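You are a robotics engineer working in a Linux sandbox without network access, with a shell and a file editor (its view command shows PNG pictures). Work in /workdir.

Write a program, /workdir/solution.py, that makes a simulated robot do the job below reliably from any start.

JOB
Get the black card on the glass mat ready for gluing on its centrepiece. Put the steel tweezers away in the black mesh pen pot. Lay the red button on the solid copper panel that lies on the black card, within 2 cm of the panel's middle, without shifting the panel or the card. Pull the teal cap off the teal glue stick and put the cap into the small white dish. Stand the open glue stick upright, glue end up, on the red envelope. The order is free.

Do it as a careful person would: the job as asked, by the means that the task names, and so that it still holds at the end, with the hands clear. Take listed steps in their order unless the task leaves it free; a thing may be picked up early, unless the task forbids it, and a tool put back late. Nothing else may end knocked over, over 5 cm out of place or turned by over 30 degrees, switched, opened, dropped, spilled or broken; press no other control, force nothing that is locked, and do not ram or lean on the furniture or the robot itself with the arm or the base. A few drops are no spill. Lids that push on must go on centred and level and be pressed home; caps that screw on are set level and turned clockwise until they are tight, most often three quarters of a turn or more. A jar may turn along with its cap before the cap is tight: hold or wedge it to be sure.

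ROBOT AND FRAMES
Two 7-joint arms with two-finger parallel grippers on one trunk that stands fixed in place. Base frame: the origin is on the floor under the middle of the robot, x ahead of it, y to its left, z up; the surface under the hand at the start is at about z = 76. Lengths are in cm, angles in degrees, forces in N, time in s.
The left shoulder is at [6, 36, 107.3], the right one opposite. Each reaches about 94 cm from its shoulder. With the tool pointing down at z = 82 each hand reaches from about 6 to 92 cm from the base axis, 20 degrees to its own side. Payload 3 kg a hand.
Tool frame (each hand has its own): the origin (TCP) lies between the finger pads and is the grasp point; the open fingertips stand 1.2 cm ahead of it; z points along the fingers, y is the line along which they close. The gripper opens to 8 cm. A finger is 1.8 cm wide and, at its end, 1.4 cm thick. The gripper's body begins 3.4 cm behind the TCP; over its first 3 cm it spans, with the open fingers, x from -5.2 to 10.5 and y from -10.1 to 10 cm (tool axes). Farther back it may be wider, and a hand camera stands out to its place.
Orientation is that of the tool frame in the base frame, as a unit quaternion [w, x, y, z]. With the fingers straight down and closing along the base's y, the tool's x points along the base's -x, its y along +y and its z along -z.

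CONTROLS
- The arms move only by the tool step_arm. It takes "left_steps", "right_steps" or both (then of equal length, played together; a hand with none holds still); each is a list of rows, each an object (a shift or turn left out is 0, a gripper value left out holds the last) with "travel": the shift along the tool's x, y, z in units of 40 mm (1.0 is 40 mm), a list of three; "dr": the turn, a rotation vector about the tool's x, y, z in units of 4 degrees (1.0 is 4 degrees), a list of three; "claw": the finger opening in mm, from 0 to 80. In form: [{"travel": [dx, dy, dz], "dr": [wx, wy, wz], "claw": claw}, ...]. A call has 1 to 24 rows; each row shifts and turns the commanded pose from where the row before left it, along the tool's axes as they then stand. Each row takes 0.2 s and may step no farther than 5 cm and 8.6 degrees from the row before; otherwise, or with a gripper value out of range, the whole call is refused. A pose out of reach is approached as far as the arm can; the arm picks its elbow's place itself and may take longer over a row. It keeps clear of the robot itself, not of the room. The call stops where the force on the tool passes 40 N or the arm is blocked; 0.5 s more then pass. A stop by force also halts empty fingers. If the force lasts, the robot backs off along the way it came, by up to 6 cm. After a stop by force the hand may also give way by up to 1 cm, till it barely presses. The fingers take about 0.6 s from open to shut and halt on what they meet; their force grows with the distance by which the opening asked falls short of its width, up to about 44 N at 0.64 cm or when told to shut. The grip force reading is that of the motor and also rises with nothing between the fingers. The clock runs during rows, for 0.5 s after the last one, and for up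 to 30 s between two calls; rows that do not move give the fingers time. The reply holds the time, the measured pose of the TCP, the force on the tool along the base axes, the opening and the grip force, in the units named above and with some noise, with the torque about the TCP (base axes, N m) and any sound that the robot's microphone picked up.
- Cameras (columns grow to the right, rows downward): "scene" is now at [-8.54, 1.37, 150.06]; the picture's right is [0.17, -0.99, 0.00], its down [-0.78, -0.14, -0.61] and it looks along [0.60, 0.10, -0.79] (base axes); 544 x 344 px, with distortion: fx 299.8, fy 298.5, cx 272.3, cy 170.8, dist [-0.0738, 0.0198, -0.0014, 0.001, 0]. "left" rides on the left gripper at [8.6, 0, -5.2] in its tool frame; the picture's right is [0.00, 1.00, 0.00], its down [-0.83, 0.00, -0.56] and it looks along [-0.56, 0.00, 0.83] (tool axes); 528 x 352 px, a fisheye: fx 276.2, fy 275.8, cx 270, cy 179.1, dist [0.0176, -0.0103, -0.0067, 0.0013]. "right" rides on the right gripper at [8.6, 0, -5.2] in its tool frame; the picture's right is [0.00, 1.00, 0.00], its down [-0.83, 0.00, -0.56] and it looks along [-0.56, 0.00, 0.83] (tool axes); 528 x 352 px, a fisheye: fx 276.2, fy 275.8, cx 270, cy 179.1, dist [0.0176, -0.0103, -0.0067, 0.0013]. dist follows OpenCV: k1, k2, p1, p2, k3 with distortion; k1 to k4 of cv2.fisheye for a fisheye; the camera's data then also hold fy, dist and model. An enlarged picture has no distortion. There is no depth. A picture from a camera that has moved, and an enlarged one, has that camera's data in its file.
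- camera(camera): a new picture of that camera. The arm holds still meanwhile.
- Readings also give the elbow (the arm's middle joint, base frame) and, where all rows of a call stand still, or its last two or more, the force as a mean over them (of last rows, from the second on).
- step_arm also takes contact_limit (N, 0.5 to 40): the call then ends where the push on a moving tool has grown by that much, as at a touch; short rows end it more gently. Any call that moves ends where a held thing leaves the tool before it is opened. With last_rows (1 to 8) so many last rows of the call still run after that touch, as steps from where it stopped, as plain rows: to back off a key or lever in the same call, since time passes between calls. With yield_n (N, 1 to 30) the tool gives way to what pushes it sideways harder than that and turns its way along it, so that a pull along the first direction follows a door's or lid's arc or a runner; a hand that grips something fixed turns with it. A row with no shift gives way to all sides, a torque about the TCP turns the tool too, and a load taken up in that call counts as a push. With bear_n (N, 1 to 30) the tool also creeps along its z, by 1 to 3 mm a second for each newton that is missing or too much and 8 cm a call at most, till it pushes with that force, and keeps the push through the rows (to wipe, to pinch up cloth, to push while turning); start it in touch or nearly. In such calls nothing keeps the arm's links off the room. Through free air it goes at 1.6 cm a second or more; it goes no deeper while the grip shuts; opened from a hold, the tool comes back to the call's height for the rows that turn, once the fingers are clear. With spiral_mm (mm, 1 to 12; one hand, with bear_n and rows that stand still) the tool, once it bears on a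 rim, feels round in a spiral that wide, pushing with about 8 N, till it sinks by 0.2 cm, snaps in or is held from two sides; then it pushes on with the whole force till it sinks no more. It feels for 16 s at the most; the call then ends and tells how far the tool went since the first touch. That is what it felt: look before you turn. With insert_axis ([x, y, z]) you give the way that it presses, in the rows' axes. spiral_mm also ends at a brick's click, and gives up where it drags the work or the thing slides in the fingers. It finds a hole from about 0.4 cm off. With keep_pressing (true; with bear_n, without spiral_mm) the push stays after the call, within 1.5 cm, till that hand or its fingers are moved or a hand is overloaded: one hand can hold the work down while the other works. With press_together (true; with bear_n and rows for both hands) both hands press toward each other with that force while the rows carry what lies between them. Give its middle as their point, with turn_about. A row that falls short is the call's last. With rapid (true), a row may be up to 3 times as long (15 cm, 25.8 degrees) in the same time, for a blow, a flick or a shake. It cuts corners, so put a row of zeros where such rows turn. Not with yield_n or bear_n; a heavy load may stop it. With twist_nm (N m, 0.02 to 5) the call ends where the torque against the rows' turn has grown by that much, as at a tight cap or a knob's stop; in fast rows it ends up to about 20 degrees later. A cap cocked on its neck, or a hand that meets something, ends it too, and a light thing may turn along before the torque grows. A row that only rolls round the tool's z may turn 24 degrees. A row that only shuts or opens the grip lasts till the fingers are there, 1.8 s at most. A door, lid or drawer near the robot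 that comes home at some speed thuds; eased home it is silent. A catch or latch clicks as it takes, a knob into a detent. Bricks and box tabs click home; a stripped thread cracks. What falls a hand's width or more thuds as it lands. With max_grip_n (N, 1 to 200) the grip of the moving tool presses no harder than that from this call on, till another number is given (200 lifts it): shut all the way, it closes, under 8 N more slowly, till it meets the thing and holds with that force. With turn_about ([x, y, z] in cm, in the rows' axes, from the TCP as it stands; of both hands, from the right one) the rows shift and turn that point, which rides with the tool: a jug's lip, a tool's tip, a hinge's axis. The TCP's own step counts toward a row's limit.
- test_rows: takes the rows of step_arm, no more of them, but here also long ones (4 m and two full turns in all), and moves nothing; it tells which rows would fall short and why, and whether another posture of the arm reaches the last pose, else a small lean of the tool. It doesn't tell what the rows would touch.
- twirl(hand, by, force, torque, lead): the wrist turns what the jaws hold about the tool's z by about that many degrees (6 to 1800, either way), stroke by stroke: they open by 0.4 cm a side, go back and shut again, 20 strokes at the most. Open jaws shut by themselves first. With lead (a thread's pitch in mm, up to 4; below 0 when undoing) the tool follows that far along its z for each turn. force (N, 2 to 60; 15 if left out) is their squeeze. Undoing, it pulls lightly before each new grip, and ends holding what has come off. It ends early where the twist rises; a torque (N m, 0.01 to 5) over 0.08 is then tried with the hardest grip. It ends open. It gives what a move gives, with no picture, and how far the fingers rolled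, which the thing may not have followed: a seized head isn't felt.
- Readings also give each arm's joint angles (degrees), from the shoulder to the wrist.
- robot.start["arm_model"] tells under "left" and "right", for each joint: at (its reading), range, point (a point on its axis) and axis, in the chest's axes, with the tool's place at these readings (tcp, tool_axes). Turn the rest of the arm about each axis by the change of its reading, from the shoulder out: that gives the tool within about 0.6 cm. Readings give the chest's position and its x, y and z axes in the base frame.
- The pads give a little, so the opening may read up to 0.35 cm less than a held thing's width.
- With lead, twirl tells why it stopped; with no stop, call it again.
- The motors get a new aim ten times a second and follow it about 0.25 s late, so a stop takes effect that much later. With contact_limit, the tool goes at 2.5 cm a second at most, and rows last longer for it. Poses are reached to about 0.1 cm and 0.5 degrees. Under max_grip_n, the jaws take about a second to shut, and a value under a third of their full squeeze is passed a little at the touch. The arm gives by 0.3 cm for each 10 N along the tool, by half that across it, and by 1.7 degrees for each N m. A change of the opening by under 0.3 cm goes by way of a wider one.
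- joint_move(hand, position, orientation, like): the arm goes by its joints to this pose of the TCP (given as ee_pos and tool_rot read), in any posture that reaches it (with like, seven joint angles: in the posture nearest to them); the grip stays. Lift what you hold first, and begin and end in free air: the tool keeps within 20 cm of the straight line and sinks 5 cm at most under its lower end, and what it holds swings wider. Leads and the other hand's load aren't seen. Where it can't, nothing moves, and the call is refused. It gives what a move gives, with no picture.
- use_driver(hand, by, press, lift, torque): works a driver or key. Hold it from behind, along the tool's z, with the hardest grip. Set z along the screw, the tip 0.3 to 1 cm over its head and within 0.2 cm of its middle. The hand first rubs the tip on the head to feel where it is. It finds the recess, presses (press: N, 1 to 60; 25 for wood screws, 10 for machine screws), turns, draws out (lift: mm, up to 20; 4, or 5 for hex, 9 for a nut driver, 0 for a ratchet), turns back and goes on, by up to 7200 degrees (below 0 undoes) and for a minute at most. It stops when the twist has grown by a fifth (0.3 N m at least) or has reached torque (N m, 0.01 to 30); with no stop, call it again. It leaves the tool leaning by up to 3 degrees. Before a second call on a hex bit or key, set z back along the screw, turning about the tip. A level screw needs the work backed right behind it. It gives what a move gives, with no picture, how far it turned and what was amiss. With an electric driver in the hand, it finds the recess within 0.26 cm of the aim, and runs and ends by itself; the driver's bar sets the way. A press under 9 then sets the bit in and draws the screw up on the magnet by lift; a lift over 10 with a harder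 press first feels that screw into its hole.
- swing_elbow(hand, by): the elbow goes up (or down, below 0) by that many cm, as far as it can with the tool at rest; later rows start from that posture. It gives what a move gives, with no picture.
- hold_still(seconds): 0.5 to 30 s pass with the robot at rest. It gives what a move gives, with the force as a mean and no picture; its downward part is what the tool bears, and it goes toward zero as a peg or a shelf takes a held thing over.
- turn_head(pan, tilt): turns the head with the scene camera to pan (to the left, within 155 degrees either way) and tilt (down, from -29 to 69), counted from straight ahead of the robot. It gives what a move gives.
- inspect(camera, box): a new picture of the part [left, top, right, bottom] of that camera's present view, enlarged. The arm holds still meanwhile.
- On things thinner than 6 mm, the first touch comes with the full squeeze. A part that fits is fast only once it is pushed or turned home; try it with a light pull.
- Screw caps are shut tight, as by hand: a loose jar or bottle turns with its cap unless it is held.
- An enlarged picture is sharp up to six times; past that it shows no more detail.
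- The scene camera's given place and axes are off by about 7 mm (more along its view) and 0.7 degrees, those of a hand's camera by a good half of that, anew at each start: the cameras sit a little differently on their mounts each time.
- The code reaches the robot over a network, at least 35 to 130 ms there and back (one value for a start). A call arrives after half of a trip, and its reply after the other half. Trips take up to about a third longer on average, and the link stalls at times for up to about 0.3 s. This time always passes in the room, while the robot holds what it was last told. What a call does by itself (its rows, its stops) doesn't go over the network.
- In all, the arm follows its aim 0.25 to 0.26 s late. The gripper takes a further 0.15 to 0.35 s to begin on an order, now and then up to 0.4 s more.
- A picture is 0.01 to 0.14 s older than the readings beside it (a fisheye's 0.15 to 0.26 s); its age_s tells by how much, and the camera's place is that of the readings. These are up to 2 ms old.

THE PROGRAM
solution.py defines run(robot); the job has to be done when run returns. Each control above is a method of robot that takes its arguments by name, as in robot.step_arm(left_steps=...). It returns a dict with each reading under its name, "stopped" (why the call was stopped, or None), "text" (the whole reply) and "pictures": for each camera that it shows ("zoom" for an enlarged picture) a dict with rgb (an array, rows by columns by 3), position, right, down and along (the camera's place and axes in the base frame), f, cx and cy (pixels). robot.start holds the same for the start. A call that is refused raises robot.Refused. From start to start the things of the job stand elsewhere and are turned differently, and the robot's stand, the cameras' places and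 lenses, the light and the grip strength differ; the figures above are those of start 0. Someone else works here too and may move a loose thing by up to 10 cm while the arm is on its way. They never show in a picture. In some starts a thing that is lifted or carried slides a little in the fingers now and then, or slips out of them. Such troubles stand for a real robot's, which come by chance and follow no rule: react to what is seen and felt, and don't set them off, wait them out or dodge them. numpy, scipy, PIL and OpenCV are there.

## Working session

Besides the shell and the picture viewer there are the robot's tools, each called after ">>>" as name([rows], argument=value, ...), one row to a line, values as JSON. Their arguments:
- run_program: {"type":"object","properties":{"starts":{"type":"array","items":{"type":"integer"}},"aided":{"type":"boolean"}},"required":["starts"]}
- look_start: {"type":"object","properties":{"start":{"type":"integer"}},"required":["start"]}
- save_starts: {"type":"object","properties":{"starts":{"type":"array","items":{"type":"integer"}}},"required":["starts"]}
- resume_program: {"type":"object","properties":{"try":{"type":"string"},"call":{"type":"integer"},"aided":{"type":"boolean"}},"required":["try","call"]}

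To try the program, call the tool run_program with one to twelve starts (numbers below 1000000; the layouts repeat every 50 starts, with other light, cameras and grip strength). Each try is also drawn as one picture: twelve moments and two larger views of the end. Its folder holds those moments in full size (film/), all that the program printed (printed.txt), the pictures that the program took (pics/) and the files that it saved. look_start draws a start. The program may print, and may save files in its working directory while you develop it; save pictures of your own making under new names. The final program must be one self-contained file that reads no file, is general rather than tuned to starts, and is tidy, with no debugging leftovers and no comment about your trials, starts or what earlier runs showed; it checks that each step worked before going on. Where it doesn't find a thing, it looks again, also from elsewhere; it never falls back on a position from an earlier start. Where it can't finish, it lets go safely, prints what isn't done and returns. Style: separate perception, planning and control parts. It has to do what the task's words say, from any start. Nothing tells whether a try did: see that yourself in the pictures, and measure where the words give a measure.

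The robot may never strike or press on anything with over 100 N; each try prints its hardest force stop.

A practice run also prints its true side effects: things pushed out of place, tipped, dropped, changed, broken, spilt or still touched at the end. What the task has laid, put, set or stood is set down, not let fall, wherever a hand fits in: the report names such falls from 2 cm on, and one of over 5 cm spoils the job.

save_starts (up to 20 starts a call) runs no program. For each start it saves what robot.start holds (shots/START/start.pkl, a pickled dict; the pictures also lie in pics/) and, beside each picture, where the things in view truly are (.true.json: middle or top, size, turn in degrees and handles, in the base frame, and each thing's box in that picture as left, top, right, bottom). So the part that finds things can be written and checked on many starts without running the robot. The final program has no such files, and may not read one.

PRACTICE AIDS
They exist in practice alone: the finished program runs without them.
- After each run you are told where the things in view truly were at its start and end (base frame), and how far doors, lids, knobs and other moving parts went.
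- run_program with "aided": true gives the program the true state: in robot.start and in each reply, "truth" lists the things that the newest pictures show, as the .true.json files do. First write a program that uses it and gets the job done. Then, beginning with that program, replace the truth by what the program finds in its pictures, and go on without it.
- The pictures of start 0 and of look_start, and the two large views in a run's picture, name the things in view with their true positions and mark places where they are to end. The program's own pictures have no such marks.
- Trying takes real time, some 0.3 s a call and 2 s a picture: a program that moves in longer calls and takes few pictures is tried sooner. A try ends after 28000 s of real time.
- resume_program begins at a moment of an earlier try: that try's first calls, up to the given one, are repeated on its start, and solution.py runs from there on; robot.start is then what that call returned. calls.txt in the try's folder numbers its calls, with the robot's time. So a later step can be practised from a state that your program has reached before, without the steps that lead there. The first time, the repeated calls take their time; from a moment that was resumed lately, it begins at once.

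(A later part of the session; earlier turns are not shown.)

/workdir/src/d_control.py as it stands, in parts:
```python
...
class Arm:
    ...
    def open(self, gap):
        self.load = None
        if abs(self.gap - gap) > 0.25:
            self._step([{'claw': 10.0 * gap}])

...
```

>>> run_program(starts=[600,601,602,603,604,605,606,607,608,609,610,611], aided=true)

```text
start 600: the program ran to its end; ended at 347 s after 153 calls; force stops 0; side effects: none; picture: runs/039_start600/film.png
truly, at the start (base frame, cm): steel craft tweezers middle [76.6, -2.2, 76.8], turned -122.0 degrees; pen pot middle [27.4, -3.6, 80.9], turned 25.0 degrees; button middle [37.0, -6.4, 76.2], turned -4.0 degrees; copper spacer panel middle [58.7, 19.5, 76.6], turned -93.0 degrees; glue stick middle [45.0, -8.0, 80.3], turned -90.0 degrees; small dish middle [55.9, -5.7, 77.7], turned -97.0 degrees; red envelope middle [40.7, 32.1, 76.0], turned 83.0 degrees; glue stick cap middle [45.0, -8.0, 84.1], turned -90.0 degrees; white background panel middle [61.5, -20.0, 76.0], turned -92.0 degrees; black card panel middle [58.7, 19.7, 76.5], turned -94.0 degrees; yellow gel pen cap middle [30.8, -2.6, 86.8], turned 25.0 degrees; cream card base middle [57.5, -35.5, 76.0], turned -88.0 degrees; red gel pen cap middle [30.4, -1.6, 86.7], turned 26.0 degrees; clear glue cap middle [72.7, 31.1, 78.1], turned -90.0 degrees; cream greeting label middle [70.5, -18.5, 76.0], turned -87.0 degrees; kraft gift tag middle [70.5, -28.5, 76.0], turned -94.0 degrees
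truly, at the end (base frame, cm): steel craft tweezers middle [29.8, -4.4, 82.2], turned -130.0 degrees; pen pot middle [27.4, -3.6, 80.9], turned 25.0 degrees; button middle [58.7, 19.4, 76.8], turned -63.0 degrees; copper spacer panel middle [58.6, 19.5, 76.6], turned -93.0 degrees; glue stick middle [40.9, 32.1, 80.4], turned 178.0 degrees; small dish middle [55.9, -5.7, 77.7], turned -97.0 degrees; red envelope middle [40.7, 32.1, 76.0], turned 83.0 degrees; craft glue bottle middle [42.7, -52.0, 77.5], turned -90.0 degrees; white insert paper middle [59.0, -55.5, 76.0]; cream card base middle [57.5, -35.5, 76.0], turned -88.0 degrees; sliding press bed middle [69.4, 70.0, 81.3], slid to 0.0 (shut 0.0, open 17.0)
truly, parts that move: sliding press bed slides from 0 (shut) to 170 (open) mm: 0 at the start, 0 to 0 on the way, 0 at the end; tweezer leg turns from 0 (shut) to 4 (open) degrees: -0 at the start, -0 to 0.1 on the way, -0 at the end
[32] holding the button
[42] set the button down
[51] holding the tweezers
[79] set the tweezers down
[91] holding the stick
[104] pulled the cap off
[113] set the stick down
[124] set the cap down
[153] done: the button on the middle of the copper panel
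[153] done: the tweezers in the pen pot
[153] done: the open glue stick upright on the envelope
[153] done: the cap in the dish
[153] cpu 120.3

start 601: the program ran to its end; ended at 347 s after 145 calls; force stops 0; side effects: none; picture: runs/039_start601/film.png
truly, at the start (base frame, cm): steel craft tweezers middle [81.6, -17.1, 76.8], turned -122.0 degrees; pen pot middle [48.3, 1.8, 80.9], turned 177.0 degrees; button middle [28.9, 9.5, 76.2], turned -86.0 degrees; copper spacer panel middle [63.7, 4.5, 76.6], turned -93.0 degrees; glue stick middle [50.0, -23.0, 80.3], turned -90.0 degrees; small dish middle [66.1, -20.1, 77.7], turned -33.0 degrees; red envelope middle [43.0, 22.7, 76.0], turned 15.0 degrees; glue stick cap middle [50.0, -23.0, 84.1], turned -90.0 degrees; clear glue cap middle [77.7, 16.1, 78.1], turned -90.0 degrees; yellow gel pen cap middle [44.8, 2.5, 86.8], turned 177.0 degrees; red gel pen cap middle [44.7, 1.5, 86.7], turned 177.0 degrees; black card panel middle [63.7, 4.7, 76.5], turned -94.0 degrees; yellow gel pen middle [47.6, 2.4, 82.3], turned 177.0 degrees; red gel pen middle [47.5, 1.3, 82.3], turned 177.0 degrees; glass craft mat middle [74.1, 4.7, 76.2], turned -90.0 degrees; white background panel middle [66.5, -35.0, 76.0], turned -92.0 degrees
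truly, at the end (base frame, cm): steel craft tweezers middle [46.9, -0.7, 82.4], turned 49.0 degrees; pen pot middle [48.3, 1.8, 80.9], turned 177.0 degrees; button middle [63.6, 4.5, 76.8], turned -115.0 degrees; copper spacer panel middle [63.6, 4.5, 76.6], turned -93.0 degrees; glue stick middle [42.9, 22.6, 80.4], turned -122.0 degrees; small dish middle [66.1, -20.1, 77.7], turned -33.0 degrees; red envelope middle [43.0, 22.7, 76.0], turned 15.0 degrees; craft glue bottle middle [47.7, -67.0, 77.5], turned -90.0 degrees; cream card base middle [62.5, -50.5, 76.0], turned -88.0 degrees; ruler middle [56.5, 77.0, 76.1], turned -89.0 degrees; white insert paper middle [64.0, -70.5, 76.0]; sliding press bed middle [74.3, 55.0, 81.3], slid to 0.0 (shut 0.0, open 17.0); white background panel middle [66.5, -35.0, 76.0], turned -92.0 degrees
truly, parts that move: sliding press bed slides from 0 (shut) to 170 (open) mm: 0 at the start, 0 to 0 on the way, 0 at the end; tweezer leg turns from 0 (shut) to 4 (open) degrees: -0 at the start, -0 to -0 on the way, -0 at the end
[30] holding the button
[41] set the button down
[53] holding the tweezers
[80] set the tweezers down
[89] holding the stick
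[102] pulled the cap off
[111] set the stick down
[122] set the cap down
[145] done: the button on the middle of the copper panel
[145] done: the tweezers in the pen pot
[145] done: the open glue stick upright on the envelope
[145] done: the cap in the dish
[145] cpu 121.9

start 602: the program ran to its end; ended at 353 s after 151 calls; force stops 0; side effects: none; picture: runs/039_start602/film.png
truly, at the start (base frame, cm): steel craft tweezers middle [71.6, -7.2, 76.8], turned -122.0 degrees; pen pot middle [29.7, 9.5, 80.9], turned -86.0 degrees; button middle [25.4, 27.9, 76.2], turned -116.0 degrees; copper spacer panel middle [53.7, 14.5, 76.6], turned -93.0 degrees; glue stick middle [40.0, -13.0, 80.3], turned -90.0 degrees; small dish middle [58.2, -11.0, 77.7], turned 3.0 degrees; red envelope middle [34.9, 26.0, 76.0], turned -74.0 degrees; glue stick cap middle [40.0, -13.0, 84.1], turned -90.0 degrees; red gel pen cap middle [30.5, 6.0, 86.7], turned -86.0 degrees; yellow gel pen cap middle [29.4, 5.9, 86.8], turned -86.0 degrees; white background panel middle [56.5, -25.0, 76.0], turned -92.0 degrees; copper art deco frame middle [54.6, 4.6, 76.5], turned -95.0 degrees; red gel pen middle [30.3, 8.8, 82.3], turned -86.0 degrees; yellow gel pen middle [29.2, 8.7, 82.3], turned -86.0 degrees; cream greeting label middle [65.5, -23.5, 76.0], turned -87.0 degrees; tweezer leg middle [71.8, -6.8, 77.1], turned to -0.0 degrees (shut 0.0, open 4.0)
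truly, at the end (base frame, cm): steel craft tweezers middle [31.5, 7.4, 82.3], turned 73.0 degrees; pen pot middle [29.7, 9.5, 80.9], turned -86.0 degrees; button middle [53.5, 14.6, 76.8], turned -167.0 degrees; copper spacer panel middle [53.7, 14.5, 76.6], turned -93.0 degrees; glue stick middle [34.9, 26.1, 80.4], turned 150.0 degrees; small dish middle [58.2, -11.0, 77.7], turned 3.0 degrees; red envelope middle [34.9, 26.0, 76.0], turned -74.0 degrees; craft glue bottle middle [37.7, -57.0, 77.5], turned -90.0 degrees; white insert paper middle [54.0, -60.5, 76.0]; cream card base middle [52.5, -40.5, 76.0], turned -88.0 degrees; sliding press bed middle [64.4, 65.0, 81.3], slid to 0.0 (shut 0.0, open 17.0); press crank middle [72.0, 61.8, 85.1], turned to 0.0 degrees (shut 0.0, open 360.0); lid middle [73.0, -57.0, 81.5], turned -90.0 degrees; ruler middle [46.5, 87.0, 76.1], turned -89.0 degrees; white background panel middle [56.5, -25.0, 76.0], turned -92.0 degrees; gold beads jar middle [73.0, -57.0, 78.9], turned -90.0 degrees
truly, parts that move: tweezer leg turns from 0 (shut) to 4 (open) degrees: -0 at the start, -0 to 0.2 on the way, -0 at the end; sliding press bed slides from 0 (shut) to 170 (open) mm: 0 at the start, 0 to 0 on the way, 0 at the end; press crank turns from 0 (shut) to 360 (open) degrees: 0 at the start, 0 to 0 on the way, 0 at the end
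[23] REFUSED joint_move it found no way there; nothing moved
[27] things have changed on the way to the button; planning anew
[39] holding the button
[49] set the button down
[61] holding the tweezers
[86] set the tweezers down
[96] holding the stick
[108] pulled the cap off
[117] set the stick down
[120] ~~ cap in right off [ 0.47 -0.02  0.41] tilt 3
[122] ~~ cap in right off [ 0.47 -0.05  0.5 ] tilt 3
[127] set the cap down
[151] done: the button on the middle of the copper panel
[151] done: the tweezers in the pen pot
[151] done: the open glue stick upright on the envelope
[151] done: the cap in the dish
[151] cpu 110.5

start 603: the program ran to its end; ended at 428 s after 173 calls; force stops 0; side effects: none; picture: runs/039_start603/film.png
truly, at the start (base frame, cm): steel craft tweezers middle [76.6, -12.1, 76.8], turned -122.0 degrees; pen pot middle [34.9, 5.2, 80.9], turned 147.0 degrees; button middle [39.2, -5.8, 76.2], turned -171.0 degrees; copper spacer panel middle [58.7, 9.5, 76.6], turned -93.0 degrees; glue stick middle [45.0, -18.0, 80.3], turned -90.0 degrees; small dish middle [61.1, -14.1, 77.7], turned -34.0 degrees; red envelope middle [38.7, 24.9, 76.0], turned 167.0 degrees; glue stick cap middle [45.0, -18.0, 84.1], turned -90.0 degrees; red gel pen cap middle [31.6, 6.7, 86.7], turned 147.0 degrees; yellow gel pen cap middle [32.2, 7.6, 86.8], turned 147.0 degrees; white background panel middle [61.5, -30.0, 76.0], turned -92.0 degrees; red gel pen middle [34.0, 5.1, 82.3], turned 147.0 degrees; yellow gel pen middle [34.6, 6.1, 82.3], turned 147.0 degrees; clear glue cap middle [72.7, 21.1, 78.1], turned -90.0 degrees; black card panel middle [58.7, 9.7, 76.5], turned -94.0 degrees; copper art deco frame middle [59.6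, -0.4, 76.5], turned -95.0 degrees
truly, at the end (base frame, cm): steel craft tweezers middle [36.7, 5.0, 81.5], turned 82.0 degrees; pen pot middle [34.9, 5.2, 80.9], turned 147.0 degrees; button middle [58.6, 9.5, 76.8], turned 178.0 degrees; copper spacer panel middle [58.7, 9.5, 76.6], turned -93.0 degrees; glue stick middle [38.8, 25.2, 80.4], turned 105.0 degrees; small dish middle [61.1, -14.1, 77.7], turned -34.0 degrees; red envelope middle [38.7, 24.9, 76.0], turned 167.0 degrees; craft glue bottle middle [42.7, -62.0, 77.5], turned -90.0 degrees; cream card base middle [57.5, -45.5, 76.0], turned -88.0 degrees; white insert paper middle [59.0, -65.5, 76.0]; sliding press bed middle [69.4, 60.0, 81.3], slid to 0.0 (shut 0.0, open 17.0); ruler middle [51.5, 82.0, 76.1], turned -89.0 degrees; white background panel middle [61.5, -30.0, 76.0], turned -92.0 degrees; press crank middle [77.0, 56.8, 85.1], turned to 0.0 degrees (shut 0.0, open 360.0); kraft gift tag middle [70.5, -38.5, 76.0], turned -94.0 degrees
truly, parts that move: sliding press bed slides from 0 (shut) to 170 (open) mm: 0 at the start, 0 to 0 on the way, 0 at the end; press crank turns from 0 (shut) to 360 (open) degrees: 0 at the start, 0 to 0 on the way, 0 at the end; tweezer leg turns from 0 (shut) to 4 (open) degrees: -0 at the start, -0 to 0.3 on the way, -0 at the end
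[30] holding the button
[31] setback: the button slipped out of the fingers
[61] holding the button
[71] set the button down
[83] holding the tweezers
[108] set the tweezers down
[118] holding the stick
[130] pulled the cap off
[139] set the stick down
[150] set the cap down
[173] done: the button on the middle of the copper panel
[173] done: the tweezers in the pen pot
[173] done: the open glue stick upright on the envelope
[173] done: the cap in the dish
[173] cpu 136.7

start 604: the program ran to its end; ended at 354 s after 147 calls; force stops 0; side effects: none; picture: runs/039_start604/film.png
truly, at the start (base frame, cm): steel craft tweezers middle [76.6, -12.1, 76.8], turned -122.0 degrees; pen pot middle [44.1, -5.1, 80.9], turned 135.0 degrees; button middle [35.5, 0.4, 76.2], turned -74.0 degrees; copper spacer panel middle [58.7, 9.5, 76.6], turned -93.0 degrees; glue stick middle [45.0, -18.0, 80.3], turned -90.0 degrees; small dish middle [63.9, -15.0, 77.7], turned -4.0 degrees; red envelope middle [40.0, 22.5, 76.0], turned 107.0 degrees; glue stick cap middle [45.0, -18.0, 84.1], turned -90.0 degrees; red gel pen cap middle [41.2, -3.0, 86.7], turned 135.0 degrees; yellow gel pen cap middle [41.9, -2.2, 86.8], turned 135.0 degrees; short lamp head middle [70.8, -27.5, 133.6], turned to 0.0 degrees (shut -60.0, open 60.0); clear glue cap middle [72.7, 21.1, 78.1], turned -90.0 degrees; red gel pen middle [43.2, -5.0, 82.3], turned 135.0 degrees; yellow gel pen middle [44.0, -4.2, 82.3], turned 135.0 degrees; copper offcut middle [76.3, 30.5, 76.6], turned 70.0 degrees; black card panel middle [58.7, 9.7, 76.5], turned -94.0 degrees
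truly, at the end (base frame, cm): steel craft tweezers middle [44.2, -2.3, 82.1], turned -23.0 degrees; pen pot middle [44.2, -5.0, 80.9], turned 136.0 degrees; button middle [58.7, 9.6, 76.8], turned -60.0 degrees; copper spacer panel middle [58.7, 9.5, 76.6], turned -94.0 degrees; glue stick middle [40.3, 22.6, 80.4], turned 178.0 degrees; small dish middle [63.9, -15.0, 77.7], turned -4.0 degrees; red envelope middle [40.0, 22.5, 76.0], turned 107.0 degrees; craft glue bottle middle [42.7, -62.0, 77.5], turned -90.0 degrees; cream card base middle [57.5, -45.5, 76.0], turned -88.0 degrees; white insert paper middle [59.0, -65.5, 76.0]; sliding press bed middle [69.4, 60.0, 81.3], slid to 0.0 (shut 0.0, open 17.0); ruler middle [51.5, 82.0, 76.1], turned -89.0 degrees; white background panel middle [61.5, -30.0, 76.0], turned -92.0 degrees; press crank middle [77.0, 56.8, 85.1], turned to 0.0 degrees (shut 0.0, open 360.0); kraft gift tag middle [70.5, -38.5, 76.0], turned -94.0 degrees
truly, parts that move: short lamp head turns from -60 (shut) to 60 (open) degrees: 0 at the start, 0 to 0 on the way, 0 at the end; sliding press bed slides from 0 (shut) to 170 (open) mm: 0 at the start, 0 to 0 on the way, 0 at the end; press crank turns from 0 (shut) to 360 (open) degrees: 0 at the start, 0 to 0 on the way, 0 at the end; tweezer leg turns from 0 (shut) to 4 (open) degrees: -0 at the start, -0 to 0.1 on the way, -0 at the end
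[31] holding the button
[41] set the button down
[57] holding the tweezers
[81] set the tweezers down
[91] holding the stick
[104] pulled the cap off
[113] set the stick down
[124] set the cap down
[147] done: the button on the middle of the copper panel
[147] done: the tweezers in the pen pot
[147] done: the open glue stick upright on the envelope
[147] done: the cap in the dish
[147] cpu 119.8

start 605: the program ran to its end; ended at 363 s after 146 calls; force stops 0; side effects: none; picture: runs/039_start605/film.png
truly, at the start (base frame, cm): steel craft tweezers middle [71.6, -2.1, 76.8], turned -122.0 degrees; pen pot middle [36.1, 12.2, 80.9], turned -95.0 degrees; button middle [40.7, 38.5, 76.2], turned 26.0 degrees; copper spacer panel middle [53.7, 19.5, 76.6], turned -93.0 degrees; glue stick middle [40.0, -8.0, 80.3], turned -90.0 degrees; small dish middle [52.1, -4.6, 77.7], turned -14.0 degrees; red envelope middle [30.5, 28.6, 76.0], turned 106.0 degrees; glue stick cap middle [40.0, -8.0, 84.1], turned -90.0 degrees; red gel pen cap middle [36.3, 8.6, 86.7], turned -95.0 degrees; yellow gel pen cap middle [35.2, 8.7, 86.8], turned -95.0 degrees; red gel pen middle [36.6, 11.4, 82.3], turned -95.0 degrees; yellow gel pen middle [35.5, 11.5, 82.3], turned -95.0 degrees; black card panel middle [53.7, 19.7, 76.5], turned -94.0 degrees; white background panel middle [56.5, -20.0, 76.0], turned -92.0 degrees; clear glue cap middle [67.7, 31.1, 78.1], turned -90.0 degrees; glass craft mat middle [64.1, 19.7, 76.2], turned -90.0 degrees
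truly, at the end (base frame, cm): steel craft tweezers middle [37.5, 10.1, 82.1], turned 62.0 degrees; pen pot middle [36.1, 12.2, 80.9], turned -95.0 degrees; button middle [53.6, 19.4, 76.8], turned 3.0 degrees; copper spacer panel middle [53.7, 19.5, 76.6], turned -93.0 degrees; glue stick middle [30.9, 28.9, 80.4], turned 135.0 degrees; small dish middle [52.1, -4.6, 77.7], turned -14.0 degrees; red envelope middle [30.5, 28.6, 76.0], turned 106.0 degrees; craft glue bottle middle [37.7, -52.0, 77.5], turned -90.0 degrees; white insert paper middle [54.0, -55.5, 76.0]; cream card base middle [52.5, -35.5, 76.0], turned -88.0 degrees; sliding press bed middle [64.4, 70.0, 81.3], slid to 0.0 (shut 0.0, open 17.0); press crank middle [72.0, 66.8, 85.1], turned to 0.0 degrees (shut 0.0, open 360.0); lid middle [73.0, -52.0, 81.5], turned -90.0 degrees; gold beads jar middle [73.0, -52.0, 78.9], turned -90.0 degrees; copper offcut middle [71.3, 40.5, 76.6], turned 70.0 degrees; clear glue cap middle [67.7, 31.1, 78.1], turned -90.0 degrees
truly, parts that move: sliding press bed slides from 0 (shut) to 170 (open) mm: 0 at the start, 0 to 0 on the way, 0 at the end; press crank turns from 0 (shut) to 360 (open) degrees: 0 at the start, 0 to 0 on the way, 0 at the end; tweezer leg turns from 0 (shut) to 4 (open) degrees: -0 at the start, -0 to 0.2 on the way, -0 at the end
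[31] holding the button
[41] set the button down
[54] holding the tweezers
[81] set the tweezers down
[91] holding the stick
[103] pulled the cap off
[112] set the stick down
[122] set the cap down
[146] done: the button on the middle of the copper panel
[146] done: the tweezers in the pen pot
[146] done: the open glue stick upright on the envelope
[146] done: the cap in the dish
[146] cpu 106.8

start 606: the program ran to its end; ended at 348 s after 148 calls; force stops 0; side effects: none; picture: runs/039_start606/film.png
truly, at the start (base frame, cm): steel craft tweezers middle [76.6, -7.2, 76.8], turned -122.0 degrees; pen pot middle [33.8, -8.7, 80.9], turned -49.0 degrees; button middle [46.4, 27.5, 76.2], turned 148.0 degrees; copper spacer panel middle [58.7, 14.5, 76.6], turned -93.0 degrees; glue stick middle [45.0, -13.0, 80.3], turned -90.0 degrees; small dish middle [55.0, -7.2, 77.7], turned 89.0 degrees; red envelope middle [30.2, 23.6, 76.0], turned -81.0 degrees; red gel pen cap middle [36.5, -11.0, 86.7], turned -49.0 degrees; yellow gel pen cap middle [35.7, -11.7, 86.8], turned -49.0 degrees; glue stick cap middle [45.0, -13.0, 84.1], turned -90.0 degrees; red gel pen middle [34.7, -8.9, 82.3], turned -49.0 degrees; yellow gel pen middle [33.9, -9.6, 82.3], turned -49.0 degrees; long lamp head middle [75.3, 45.1, 133.6], turned to 0.0 degrees (shut -60.0, open 60.0); black card panel middle [58.7, 14.7, 76.5], turned -94.0 degrees; white background panel middle [61.5, -25.0, 76.0], turned -92.0 degrees; clear glue cap middle [72.7, 26.1, 78.1], turned -90.0 degrees
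truly, at the end (base frame, cm): steel craft tweezers middle [33.0, -7.5, 81.5], turned 30.0 degrees; pen pot middle [33.8, -8.7, 80.9], turned -49.0 degrees; button middle [58.6, 14.5, 76.8], turned 117.0 degrees; copper spacer panel middle [58.7, 14.5, 76.6], turned -93.0 degrees; glue stick middle [30.3, 23.7, 80.4], turned 150.0 degrees; small dish middle [55.0, -7.2, 77.7], turned 89.0 degrees; red envelope middle [30.2, 23.6, 76.0], turned -81.0 degrees; craft glue bottle middle [42.7, -57.0, 77.5], turned -90.0 degrees; white insert paper middle [59.0, -60.5, 76.0]; cream card base middle [57.5, -40.5, 76.0], turned -88.0 degrees; sliding press bed middle [69.4, 65.0, 81.3], slid to 0.0 (shut 0.0, open 17.0); ruler middle [51.5, 87.0, 76.1], turned -89.0 degrees; yellow gel pen cap middle [35.7, -11.8, 86.8], turned -47.0 degrees; press crank middle [77.0, 61.8, 85.1], turned to 0.0 degrees (shut 0.0, open 360.0); red gel pen cap middle [36.4, -11.2, 86.7], turned -41.0 degrees
truly, parts that move: long lamp head turns from -60 (shut) to 60 (open) degrees: 0 at the start, 0 to 0 on the way, 0 at the end; sliding press bed slides from 0 (shut) to 170 (open) mm: 0 at the start, 0 to 0 on the way, 0 at the end; press crank turns from 0 (shut) to 360 (open) degrees: 0 at the start, 0 to 0 on the way, 0 at the end; tweezer leg turns from 0 (shut) to 4 (open) degrees: -0 at the start, -0 to 0.1 on the way, -0 at the end
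[31] holding the button
[41] set the button down
[56] holding the tweezers
[83] set the tweezers down
[93] holding the stick
[105] pulled the cap off
[114] set the stick down
[124] set the cap down
[148] done: the button on the middle of the copper panel
[148] done: the tweezers in the pen pot
[148] done: the open glue stick upright on the envelope
[148] done: the cap in the dish
[148] cpu 97.0

start 607: the program ran to its end; ended at 345 s after 144 calls; force stops 0; side effects: none; picture: runs/039_start607/film.png
truly, at the start (base frame, cm): steel craft tweezers middle [71.6, -17.1, 76.8], turned -122.0 degrees; pen pot middle [31.0, 0.3, 80.9], turned -98.0 degrees; button middle [30.7, 12.2, 76.2], turned -93.0 degrees; copper spacer panel middle [53.7, 4.5, 76.6], turned -93.0 degrees; glue stick middle [40.0, -23.0, 80.3], turned -90.0 degrees; small dish middle [55.2, -21.7, 77.7], turned -1.0 degrees; red envelope middle [31.3, 22.4, 76.0], turned -97.0 degrees; glue stick cap middle [40.0, -23.0, 84.1], turned -90.0 degrees; red gel pen cap middle [31.0, -3.3, 86.7], turned -98.0 degrees; yellow gel pen cap middle [29.9, -3.1, 86.8], turned -98.0 degrees; clear glue cap middle [67.7, 16.1, 78.1], turned -90.0 degrees; copper offcut middle [71.3, 25.5, 76.6], turned 70.0 degrees; copper offcut middle [73.9, 24.9, 76.7], turned -95.0 degrees; copper offcut middle [73.2, 26.6, 76.5], turned 90.0 degrees; copper offcut middle [74.8, 26.0, 76.7], turned 117.0 degrees; copper offcut middle [73.6, 27.0, 76.6], turned 7.0 degrees
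truly, at the end (base frame, cm): steel craft tweezers middle [32.7, -0.9, 81.6], turned 58.0 degrees; pen pot middle [31.0, 0.3, 80.9], turned -98.0 degrees; button middle [53.5, 4.6, 76.8], turned -139.0 degrees; copper spacer panel middle [53.7, 4.5, 76.6], turned -93.0 degrees; glue stick middle [31.6, 22.8, 80.4], turned 105.0 degrees; small dish middle [55.2, -21.7, 77.7], turned -1.0 degrees; red envelope middle [31.3, 22.4, 76.0], turned -97.0 degrees; craft glue bottle middle [37.7, -67.0, 77.5], turned -90.0 degrees; cream card base middle [52.5, -50.5, 76.0], turned -88.0 degrees; sliding press bed middle [64.4, 55.0, 81.3], slid to 0.0 (shut 0.0, open 17.0); white insert paper middle [54.0, -70.5, 76.0]; ruler middle [46.5, 77.0, 76.1], turned -89.0 degrees; white background panel middle [56.5, -35.0, 76.0], turned -92.0 degrees; red mounting card middle [60.0, 71.5, 76.0], turned -96.0 degrees; press crank middle [72.0, 51.8, 85.1], turned to 0.0 degrees (shut 0.0, open 360.0); kraft gift tag middle [65.5, -43.5, 76.0], turned -94.0 degrees
truly, parts that move: sliding press bed slides from 0 (shut) to 170 (open) mm: 0 at the start, 0 to 0 on the way, 0 at the end; press crank turns from 0 (shut) to 360 (open) degrees: 0 at the start, 0 to 0 on the way, 0 at the end; tweezer leg turns from 0 (shut) to 4 (open) degrees: -0 at the start, -0 to 0.1 on the way, -0 at the end
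[30] holding the button
[40] set the button down
[52] holding the tweezers
[78] set the tweezers down
[88] holding the stick
[100] pulled the cap off
[109] set the stick down
[121] set the cap down
[144] done: the button on the middle of the copper panel
[144] done: the tweezers in the pen pot
[144] done: the open glue stick upright on the envelope
[144] done: the cap in the dish
[144] cpu 103.4

start 608: the program ran to its end; ended at 347 s after 150 calls; force stops 0; side effects: none; picture: runs/039_start608/film.png
truly, at the start (base frame, cm): steel craft tweezers middle [71.6, -17.1, 76.8], turned -122.0 degrees; pen pot middle [25.4, -10.9, 80.9], turned 54.0 degrees; button middle [23.3, 23.1, 76.2], turned 51.0 degrees; copper spacer panel middle [53.7, 4.5, 76.6], turned -93.0 degrees; glue stick middle [40.0, -23.0, 80.3], turned -90.0 degrees; small dish middle [52.9, -19.7, 77.7], turned -90.0 degrees; red envelope middle [35.4, 8.1, 76.0], turned -95.0 degrees; glue stick cap middle [40.0, -23.0, 84.1], turned -90.0 degrees; yellow gel pen cap middle [27.9, -8.3, 86.8], turned 54.0 degrees; red gel pen cap middle [27.1, -7.7, 86.7], turned 54.0 degrees; yellow gel pen middle [26.3, -10.6, 82.3], turned 54.0 degrees; red gel pen middle [25.4, -10.0, 82.3], turned 54.0 degrees; white background panel middle [56.5, -35.0, 76.0], turned -92.0 degrees; copper art deco frame middle [54.6, -5.4, 76.5], turned -95.0 degrees; black card panel middle [53.7, 4.7, 76.5], turned -94.0 degrees; clear glue cap middle [67.7, 16.1, 78.1], turned -90.0 degrees
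truly, at the end (base frame, cm): steel craft tweezers middle [22.6, -10.3, 82.4], turned -20.0 degrees; pen pot middle [25.4, -10.9, 80.9], turned 54.0 degrees; button middle [53.5, 4.5, 76.8], turned -9.0 degrees; copper spacer panel middle [53.6, 4.5, 76.6], turned -93.0 degrees; glue stick middle [35.8, 8.5, 80.4], turned 90.0 degrees; small dish middle [52.9, -19.7, 77.7], turned -90.0 degrees; red envelope middle [35.4, 8.1, 76.0], turned -95.0 degrees; craft glue bottle middle [37.7, -67.0, 77.5], turned -90.0 degrees; cream card base middle [52.5, -50.5, 76.0], turned -88.0 degrees; sliding press bed middle [64.4, 55.0, 81.3], slid to 0.0 (shut 0.0, open 17.0); white insert paper middle [54.0, -70.5, 76.0]; ruler middle [46.5, 77.0, 76.1], turned -89.0 degrees; white background panel middle [56.5, -35.0, 76.0], turned -92.0 degrees; red mounting card middle [60.0, 71.5, 76.0], turned -96.0 degrees; press crank middle [72.0, 51.8, 85.1], turned to 0.0 degrees (shut 0.0, open 360.0); kraft gift tag middle [65.5, -43.5, 76.0], turned -94.0 degrees
truly, parts that move: sliding press bed slides from 0 (shut) to 170 (open) mm: 0 at the start, 0 to 0 on the way, 0 at the end; press crank turns from 0 (shut) to 360 (open) degrees: 0 at the start, 0 to 0 on the way, 0 at the end; tweezer leg turns from 0 (shut) to 4 (open) degrees: -0 at the start, -0 to 0.1 on the way, -0 at the end
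[30] holding the button
[40] set the button down
[52] holding the tweezers
[79] set the tweezers down
[89] holding the stick
[103] pulled the cap off
[114] set the stick down
[126] set the cap down
[150] done: the button on the middle of the copper panel
[150] done: the tweezers in the pen pot
[150] done: the open glue stick upright on the envelope
[150] done: the cap in the dish
[150] cpu 100.2

start 609: the program ran to its end; ended at 347 s after 151 calls; force stops 0; side effects: none; picture: runs/039_start609/film.png
truly, at the start (base frame, cm): steel craft tweezers middle [71.6, -7.1, 76.8], turned -122.0 degrees; pen pot middle [29.5, -13.5, 80.9], turned 23.0 degrees; button middle [42.0, 16.5, 76.2], turned 93.0 degrees; copper spacer panel middle [53.7, 14.5, 76.6], turned -93.0 degrees; glue stick middle [40.0, -13.0, 80.3], turned -90.0 degrees; small dish middle [51.4, -8.3, 77.7], turned 143.0 degrees; red envelope middle [28.3, 25.8, 76.0], turned 59.0 degrees; glue stick cap middle [40.0, -13.0, 84.1], turned -90.0 degrees; yellow gel pen cap middle [33.0, -12.6, 86.8], turned 22.0 degrees; red gel pen cap middle [32.6, -11.6, 86.7], turned 23.0 degrees; white background panel middle [56.5, -25.0, 76.0], turned -92.0 degrees; cream greeting label middle [65.5, -23.5, 76.0], turned -87.0 degrees; tweezer leg middle [71.8, -6.8, 77.1], turned to -0.0 degrees (shut 0.0, open 4.0); yellow gel pen middle [30.4, -13.7, 82.3], turned 22.0 degrees; red ink pad lid middle [75.0, -24.0, 77.4], turned -90.0 degrees; copper art deco frame middle [54.6, 4.6, 76.5], turned -95.0 degrees
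truly, at the end (base frame, cm): steel craft tweezers middle [27.9, -13.6, 81.4], turned 87.0 degrees; pen pot middle [29.5, -13.5, 80.9], turned 23.0 degrees; button middle [53.8, 14.5, 76.8], turned 64.0 degrees; copper spacer panel middle [53.7, 14.5, 76.6], turned -93.0 degrees; glue stick middle [28.1, 25.8, 80.4], turned 135.0 degrees; small dish middle [51.4, -8.3, 77.7], turned 143.0 degrees; red envelope middle [28.3, 25.8, 76.0], turned 59.0 degrees; craft glue bottle middle [37.7, -57.0, 77.5], turned -90.0 degrees; white insert paper middle [54.0, -60.5, 76.0]; cream card base middle [52.5, -40.5, 76.0], turned -88.0 degrees; sliding press bed middle [64.4, 65.0, 81.3], slid to 0.0 (shut 0.0, open 17.0); press crank middle [72.0, 61.8, 85.1], turned to 0.0 degrees (shut 0.0, open 360.0); lid middle [73.0, -57.0, 81.5], turned -90.0 degrees; ruler middle [46.5, 87.0, 76.1], turned -89.0 degrees; white background panel middle [56.5, -25.0, 76.0], turned -92.0 degrees; gold beads jar middle [73.0, -57.0, 78.9], turned -90.0 degrees
truly, parts that move: tweezer leg turns from 0 (shut) to 4 (open) degrees: -0 at the start, -0 to 0.1 on the way, -0 at the end; sliding press bed slides from 0 (shut) to 170 (open) mm: 0 at the start, 0 to 0 on the way, 0 at the end; press crank turns from 0 (shut) to 360 (open) degrees: 0 at the start, 0 to 0 on the way, 0 at the end
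[27] things have changed on the way to the button; planning anew
[36] holding the button
[46] set the button down
[58] holding the tweezers
[85] set the tweezers down
[96] holding the stick
[108] pulled the cap off
[117] set the stick down
[127] set the cap down
[151] done: the button on the middle of the copper panel
[151] done: the tweezers in the pen pot
[151] done: the open glue stick upright on the envelope
[151] done: the cap in the dish
[151] cpu 103.7

start 610: the program ran to its end; ended at 348 s after 149 calls; force stops 0; side effects: none; picture: runs/039_start610/film.png
truly, at the start (base frame, cm): steel craft tweezers middle [86.6, -12.2, 76.8], turned -122.0 degrees; pen pot middle [38.3, -17.8, 80.9], turned 101.0 degrees; button middle [49.8, 6.8, 76.2], turned -100.0 degrees; copper spacer panel middle [68.7, 9.5, 76.6], turned -93.0 degrees; glue stick middle [55.0, -18.0, 80.3], turned -90.0 degrees; small dish middle [68.5, -16.4, 77.7], turned 82.0 degrees; red envelope middle [44.1, 30.4, 76.0], turned 10.0 degrees; glue stick cap middle [55.0, -18.0, 84.1], turned -90.0 degrees; yellow gel pen cap middle [38.2, -14.2, 86.8], turned 101.0 degrees; red gel pen cap middle [37.1, -14.4, 86.7], turned 101.0 degrees; yellow gel pen middle [38.7, -17.0, 82.3], turned 101.0 degrees; red gel pen middle [37.6, -17.2, 82.3], turned 101.0 degrees; white background panel middle [71.5, -30.0, 76.0], turned -92.0 degrees; black card panel middle [68.7, 9.7, 76.5], turned -94.0 degrees; cream card base middle [67.5, -45.5, 76.0], turned -88.0 degrees; cream greeting label middle [80.5, -28.5, 76.0], turned -87.0 degrees
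truly, at the end (base frame, cm): steel craft tweezers middle [37.9, -19.4, 81.5], turned 166.0 degrees; pen pot middle [38.3, -17.8, 80.9], turned 101.0 degrees; button middle [68.7, 9.4, 76.8], turned -159.0 degrees; copper spacer panel middle [68.7, 9.5, 76.6], turned -93.0 degrees; glue stick middle [44.1, 30.3, 80.4], turned -105.0 degrees; small dish middle [68.5, -16.4, 77.7], turned 82.0 degrees; red envelope middle [44.1, 30.4, 76.0], turned 10.0 degrees; craft glue bottle middle [52.7, -62.0, 77.5], turned -90.0 degrees; tweezer leg middle [38.3, -19.2, 81.8], turned to -0.0 degrees (shut 0.0, open 4.0); cream card base middle [67.5, -45.5, 76.0], turned -88.0 degrees; red gel pen middle [37.8, -17.1, 82.2], turned 107.0 degrees; yellow gel pen middle [38.8, -17.0, 82.2], turned 105.0 degrees; red gel pen cap middle [37.3, -14.4, 86.7], turned 107.0 degrees; yellow gel pen cap middle [38.2, -14.2, 86.7], turned 105.0 degrees; white insert paper middle [69.0, -65.5, 76.0]; ruler middle [61.5, 82.0, 76.1], turned -89.0 degrees
truly, parts that move: tweezer leg turns from 0 (shut) to 4 (open) degrees: -0 at the start, -0 to 0.3 on the way, -0 at the end; sliding press bed slides from 0 (shut) to 170 (open) mm: 0 at the start, 0 to 0 on the way, 0 at the end
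[30] holding the button
[40] set the button down
[52] holding the tweezers
[84] set the tweezers down
[94] holding the stick
[106] pulled the cap off
[115] set the stick down
[126] set the cap down
[149] done: the button on the middle of the copper panel
[149] done: the tweezers in the pen pot
[149] done: the open glue stick upright on the envelope
[149] done: the cap in the dish
[149] cpu 123.1

start 611: the program ran to its end; ended at 338 s after 148 calls; force stops 0; side effects: none; picture: runs/039_start611/film.png
truly, at the start (base frame, cm): steel craft tweezers middle [71.6, -7.2, 76.8], turned -122.0 degrees; pen pot middle [25.4, -19.4, 80.9], turned 87.0 degrees; button middle [40.9, 30.4, 76.2], turned 109.0 degrees; copper spacer panel middle [53.7, 14.5, 76.6], turned -93.0 degrees; glue stick middle [40.0, -13.0, 80.3], turned -90.0 degrees; small dish middle [54.8, -7.3, 77.7], turned 178.0 degrees; red envelope middle [28.5, 24.0, 76.0], turned -154.0 degrees; glue stick cap middle [40.0, -13.0, 84.1], turned -90.0 degrees; yellow gel pen cap middle [26.1, -15.9, 86.8], turned 87.0 degrees; red gel pen cap middle [25.0, -15.8, 86.7], turned 88.0 degrees; yellow gel pen middle [26.0, -18.7, 82.3], turned 87.0 degrees; red gel pen middle [24.9, -18.7, 82.3], turned 88.0 degrees; black card panel middle [53.7, 14.7, 76.5], turned -94.0 degrees; white background panel middle [56.5, -25.0, 76.0], turned -92.0 degrees; clear glue cap middle [67.7, 26.1, 78.1], turned -90.0 degrees; glass craft mat middle [64.1, 14.7, 76.2], turned -90.0 degrees
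truly, at the end (base frame, cm): steel craft tweezers middle [26.1, -21.0, 81.5], turned 23.0 degrees; pen pot middle [25.4, -19.4, 80.9], turned 87.0 degrees; button middle [53.5, 14.5, 76.8], turned 79.0 degrees; copper spacer panel middle [53.7, 14.6, 76.6], turned -93.0 degrees; glue stick middle [28.9, 24.5, 80.4], turned 151.0 degrees; small dish middle [54.8, -7.3, 77.7], turned 178.0 degrees; red envelope middle [28.5, 24.0, 76.0], turned -154.0 degrees; craft glue bottle middle [37.7, -57.0, 77.5], turned -90.0 degrees; white insert paper middle [54.0, -60.5, 76.0]; cream card base middle [52.5, -40.5, 76.0], turned -88.0 degrees; sliding press bed middle [64.4, 65.0, 81.3], slid to 0.0 (shut 0.0, open 17.0); tweezer leg middle [25.6, -20.9, 81.8], turned to -0.0 degrees (shut 0.0, open 4.0); press crank middle [72.0, 61.8, 85.1], turned to 0.0 degrees (shut 0.0, open 360.0); yellow gel pen middle [25.8, -18.7, 82.3], turned 82.0 degrees; red gel pen middle [24.9, -18.7, 82.3], turned 87.0 degrees; lid middle [73.0, -57.0, 81.5], turned -90.0 degrees
truly, parts that move: sliding press bed slides from 0 (shut) to 170 (open) mm: 0 at the start, 0 to 0 on the way, 0 at the end; press crank turns from 0 (shut) to 360 (open) degrees: 0 at the start, 0 to 0 on the way, 0 at the end; tweezer leg turns from 0 (shut) to 4 (open) degrees: -0 at the start, -0 to 0.2 on the way, -0 at the end
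[31] holding the button
[41] set the button down
[53] holding the tweezers
[80] set the tweezers down
[91] holding the stick
[103] pulled the cap off
[112] set the stick down
[124] set the cap down
[148] done: the button on the middle of the copper panel
[148] done: the tweezers in the pen pot
[148] done: the open glue stick upright on the envelope
[148] done: the cap in the dish
[148] cpu 102.1
```

```bash
cd /workdir && cat > dev/t64.py <<'E'
import glob,os,re,sys
for p in sorted(glob.glob('/workdir/runs/0*/calls.log')):
    d=os.path.basename(os.path.dirname(p))
    if int(d[:3])<int(sys.argv[1]): continue
    L=[l for l in open(p).read().splitlines() if 'locate' not in l]
    for i,l in enumerate(L):
        if re.search(r'hand_over_tweezers>meet>(_grip>)?grip',l):
            side=re.search(r'grip (left|right)',l).group(1); gaps=[]; offs=[]
            for m in L[i:i+22]:
                if f' {side} [' in m:
                    if 'open' in m.split(' ')[3]: break
                    gaps.append(float(re.search(r'gap ([\d.-]+)',m).group(1)))
                o=re.search(r'tweezers in \w+: off (\[.*?\]) tilt (\d+)',m)
                if o: offs.append(o.group(1)+o.group(2))
            before=re.findall(r'off (\[.*?\])',' '.join(L[i-4:i]))
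            print(d,side,gaps[0],min(gaps),before[-1:] ,offs[:1])
E
python3 dev/t64.py 31 | awk '{$1=$1};1' | head -80
```

```text
031_start114 left 0.84 0.84 ['[-0.02 0.03 0.15]'] ['[-0.06 0.02 0.17]89']
031_start209 left 0.9 0.9 ['[ 0.14 -0.04 0.02]'] ['[-0.08 0.02 -0.18]90']
031_start214 left 0.9 0.9 ['[-0.24 -0. 0.23]'] ['[-0.06 -0.01 0.05]88']
031_start276 left 0.9 0.01 ['[-0.2 0.02 0.06]'] []
031_start315 left 0.86 0.86 ['[ 0.42 -0.01 -0. ]'] ['[-0.1 -0.03 0.21]90']
031_start318 left 0.88 0.87 ['[ 0.02 -0.03 0.12]'] ['[-0.4 0.05 0.14]93']
031_start322 left 0.91 0.91 ['[-0.07 -0.03 0.04]'] ['[-0.08 0.02 -0.08]91']
031_start351 left 0.88 0.86 ['[-0.63 0.03 0.14]'] ['[-0.05 0.05 0.12]89']
031_start359 left 0.87 0.87 ['[ 0.36 -0.02 0.08]'] ['[-0. -0.05 -0.15]90']
031_start360 left 0.91 0.91 ['[ 0.17 -0. -0.04]'] ['[-0.11 -0.04 -0.09]91']
032_start276 left 0.9 0.9 ['[-0.29 0.01 0.07]'] ['[-0.09 0. -0.07]90']
032_start351 left 0.89 0.89 ['[-0.04 -0.01 0.07]'] ['[-0.04 0.02 -0.07]90']
032_start401 left 0.88 0.88 ['[-0.04 0.06 -0.01]'] ['[-0.07 -0.04 -0.11]90']
032_start413 left 0.91 0.9 ['[ 0.02 -0.02 0.07]'] ['[-0.1 -0.01 -0.09]90']
032_start417 left 0.88 0.88 ['[ 0.12 -0.02 0.02]'] []
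032_start417 left 0.87 0.87 ['[-0.11 -0.04 0. ]'] ['[-0.13 0.01 -0.02]90']
032_start426 left 0.88 0.87 ['[-0.01 0.03 -0.01]'] ['[-0.06 0.02 -0.01]90']
033_start402 left 0.87 0.86 ['[ 0.24 -0.01 -1.13]'] ['[ 1.12 -0.06 -0.03]104']
033_start405 left 0.87 0.87 ['[-0.11 -0. 0.06]'] ['[-0.11 -0.03 -0.04]90']
033_start408 left 0.86 0.86 ['[ 0.27 -0.05 0.06]'] ['[-0.35 -0. 0.14]94']
033_start411 left 0.9 0.9 ['[ 0.01 -0.02 0.04]'] ['[-0.08 -0.02 -0.06]90']
033_start417 left 0.88 0.88 ['[ 0.25 0.01 -0.05]'] ['[-0. 0.06 -0.07]90']
033_start419 left 0.9 0.01 ['[-0.08 0. 0.08]'] []
033_start424 left 0.9 0.01 ['[ 0.07 -0.05 0.04]'] []
033_start424 left 0.89 0.89 ['[ 0.06 -0.08 0.64]'] ['[-0.57 0.04 0.41]90']
033_start426 left 0.92 0.91 ['[-0.1 -0.01 0.01]'] ['[-0.01 -0.01 -0. ]90']
034_start315 left 0.84 0.84 ['[ 0.52 0.02 -0. ]'] ['[-0.08 -0.03 0.25]90']
034_start322 left 0.87 0.87 ['[ 0.42 -0.02 0.11]'] ['[-0.03 -0.03 -0.05]91']
034_start408 left 0.86 0.86 ['[ 0.09 -0.03 0.05]'] ['[-0.25 0.05 0.17]92']
036_start450 left 0.91 0.91 ['[-0.07 0.02 -0.01]'] ['[-0.01 -0.05 -0.06]90']
036_start453 left 0.86 0.86 ['[ 0.12 -0.03 0.03]'] ['[-0.39 -0.01 0.13]93']
036_start457 left 0.87 0.87 ['[-0.09 0.02 0.05]'] ['[-0.05 -0.01 0.12]90']
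036_start458 left 0.91 0.9 ['[-0.16 0. 0.05]'] ['[-0.06 -0.05 0.08]90']
036_start462 left 0.91 0.91 ['[-0.02 0.04 0.05]'] ['[-0.08 0.02 0.11]90']
036_start470 left 0.9 0.9 ['[ 0.35 -0. 0.07]'] ['[-0.08 -0.01 -0.01]91']
037_start458 left 0.89 0.88 ['[ 0.02 -0.06 0.03]'] ['[-0.06 0.06 0.01]90']
037_start470 left 0.9 0.9 ['[-0.13 0. 0.04]'] ['[-0.11 -0.04 -0.02]90']
037_start503 left 0.9 0.9 ['[ 0.01 0.02 -0.01]'] ['[-0.02 0.03 0.04]90']
037_start511 left 0.87 0.87 ['[0.26 0.05 0.06]'] ['[-0.07 -0.04 0.19]90']
037_start524 left 0.86 0.86 ['[ 0.08 -0.01 0.06]'] ['[-0.02 -0.04 0.09]90']
037_start527 left 0.93 0.93 ['[0.25 0. 0.02]'] ['[-0.06 0.02 0.12]89']
038_start551 left 0.88 0.0 ['[-0.47 0.01 0.05]'] []
038_start551 right 0.92 0.92 ['[-0.08 -0. 0.37]'] ['[-0.38 -0.03 -0.27]88']
038_start554 left 0.9 0.9 ['[ 0.22 0.02 -0.01]'] ['[-0.03 -0.05 0.08]90']
038_start556 left 0.9 0.9 ['[ 0.19 -0.04 0.12]'] ['[-0.06 -0.02 0.06]90']
038_start559 left 0.88 0.88 ['[-0.06 -0.05 0.07]'] ['[-0.1 0. 0.11]90']
038_start562 left 0.88 0.0 ['[ 0.27 -0.02 -0. ]'] []
038_start566 left 0.88 0.88 ['[-0.03 -0.01 0.04]'] ['[-0.02 0.01 0.03]90']
038_start571 left 0.92 0.92 ['[ 0.01 -0.03 0.14]'] ['[-0.02 0.05 0.02]89']
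038_start578 left 0.92 0.92 ['[-0.03 -0.04 0.09]'] ['[-0. 0. -0.03]90']
039_start600 left 0.9 0.9 ['[-0.09 -0.03 0.07]'] ['[-0.11 0.04 -0.07]90']
039_start601 left 0.93 0.92 ['[ 0.35 0.01 -0.01]'] ['[-0.04 0.04 -0.09]90']
039_start602 left 0.9 0.89 ['[-0.18 0.03 0.11]'] ['[-0.07 -0.03 0.08]90']
039_start603 left 0.91 0.91 ['[ 0.29 -0.04 0.09]'] ['[-0.02 -0. -0.13]90']
039_start604 left 0.91 0.91 ['[ 0.2 -0.01 0. ]'] ['[-0.02 0.01 0.05]90']
039_start605 left 0.87 0.87 ['[-0.1 0. 0.09]'] ['[-0.08 -0.03 -0.11]90']
039_start606 left 0.9 0.9 ['[-0.21 -0.03 0.07]'] ['[ 0.01 -0.01 -0.23]90']
039_start607 left 0.88 0.88 ['[ 0.05 -0. 0.06]'] ['[-0.12 0.01 0.23]90']
039_start608 left 0.85 0.85 ['[0.14 0.05 0.12]'] ['[-0.08 -0.07 0.08]90']
039_start609 left 0.86 0.86 ['[-0.17 -0.04 0.08]'] ['[-0.12 -0.02 -0.07]90']
039_start610 left 0.85 0.85 ['[-0.06 -0.03 0.03]'] ['[-0.07 0. -0.12]90']
039_start611 left 0.88 0.87 ['[0.34 0.04 0.03]'] ['[-0.03 -0.01 0.03]90']
```

```bash
cd /workdir && grep -B4 "locate steel" runs/038_start562/calls.log | grep -E "steel|close_look" | cut -c1-90 | tail -32
```

```text
     locate steel 7.0 60 [ 71.81 -12.05  76.78] 0.63 / 0.60
53 t=128.8 camera home_in>look_again>close_look>take
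     locate steel 7.0 60 [ 71.59 -12.14  76.78] 0.81 / 0.60
55 t=135.0 camera home_in>look_again>close_look>take
     locate steel 7.0 60 [ 71.79 -11.83  76.78] 0.80 / 0.60
     locate steel 7.0 60 [60.69 20.88 76.78] 0.51 / 0.60
     locate steel 7.0 60 [60.67 21.   76.78] 0.48 / 0.60
     locate steel 7.0 60 [60.67 21.   76.78] 0.48 / 0.60
125 t=315.8 camera home_in>look_again>close_look>take
     locate steel 7.0 60 [60.83 21.24 76.78] 0.54 / 0.60
     locate steel 7.0 60 [60.78 20.94 76.78] 0.60 / 0.60
     locate steel 7.0 60 [60.81 21.05 76.78] 0.56 / 0.60
     locate steel 7.0 60 [60.81 21.05 76.78] 0.56 / 0.60
232 t=578.2 camera home_in>look_again>close_look>take
     locate steel 7.0 60 [61.56 21.9  76.78] 0.43 / 0.60
     locate steel 7.0 60 [60.64 20.78 76.78] 0.61 / 0.60
257 t=652.1 camera home_in>look_again>close_look>take
     locate steel 7.0 60 [59.49 19.98 76.78] 0.46 / 0.60
     locate steel 7.0 60 [60.72 20.95 76.78] 0.61 / 0.60
281 t=725.1 camera home_in>look_again>close_look>take
     locate steel 7.0 60 [60.29 20.73 76.78] 0.43 / 0.60
     locate steel 7.0 60 [60.63 20.84 76.78] 0.61 / 0.60
305 t=798.9 camera home_in>look_again>close_look>take
     locate steel 7.0 60 [61.   21.07 76.78] 0.48 / 0.60
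     locate steel 7.0 60 [60.58 20.79 76.78] 0.59 / 0.60
     locate steel 7.0 60 [60.76 21.05 76.78] 0.57 / 0.60
     locate steel 7.0 60 [60.76 21.05 76.78] 0.57 / 0.60
355 t=944.5 camera home_in>look_again>close_look>take
     locate steel 7.0 60 [60.6  21.06 76.78] 0.51 / 0.60
     locate steel 7.0 60 [60.73 20.89 76.78] 0.60 / 0.60
```

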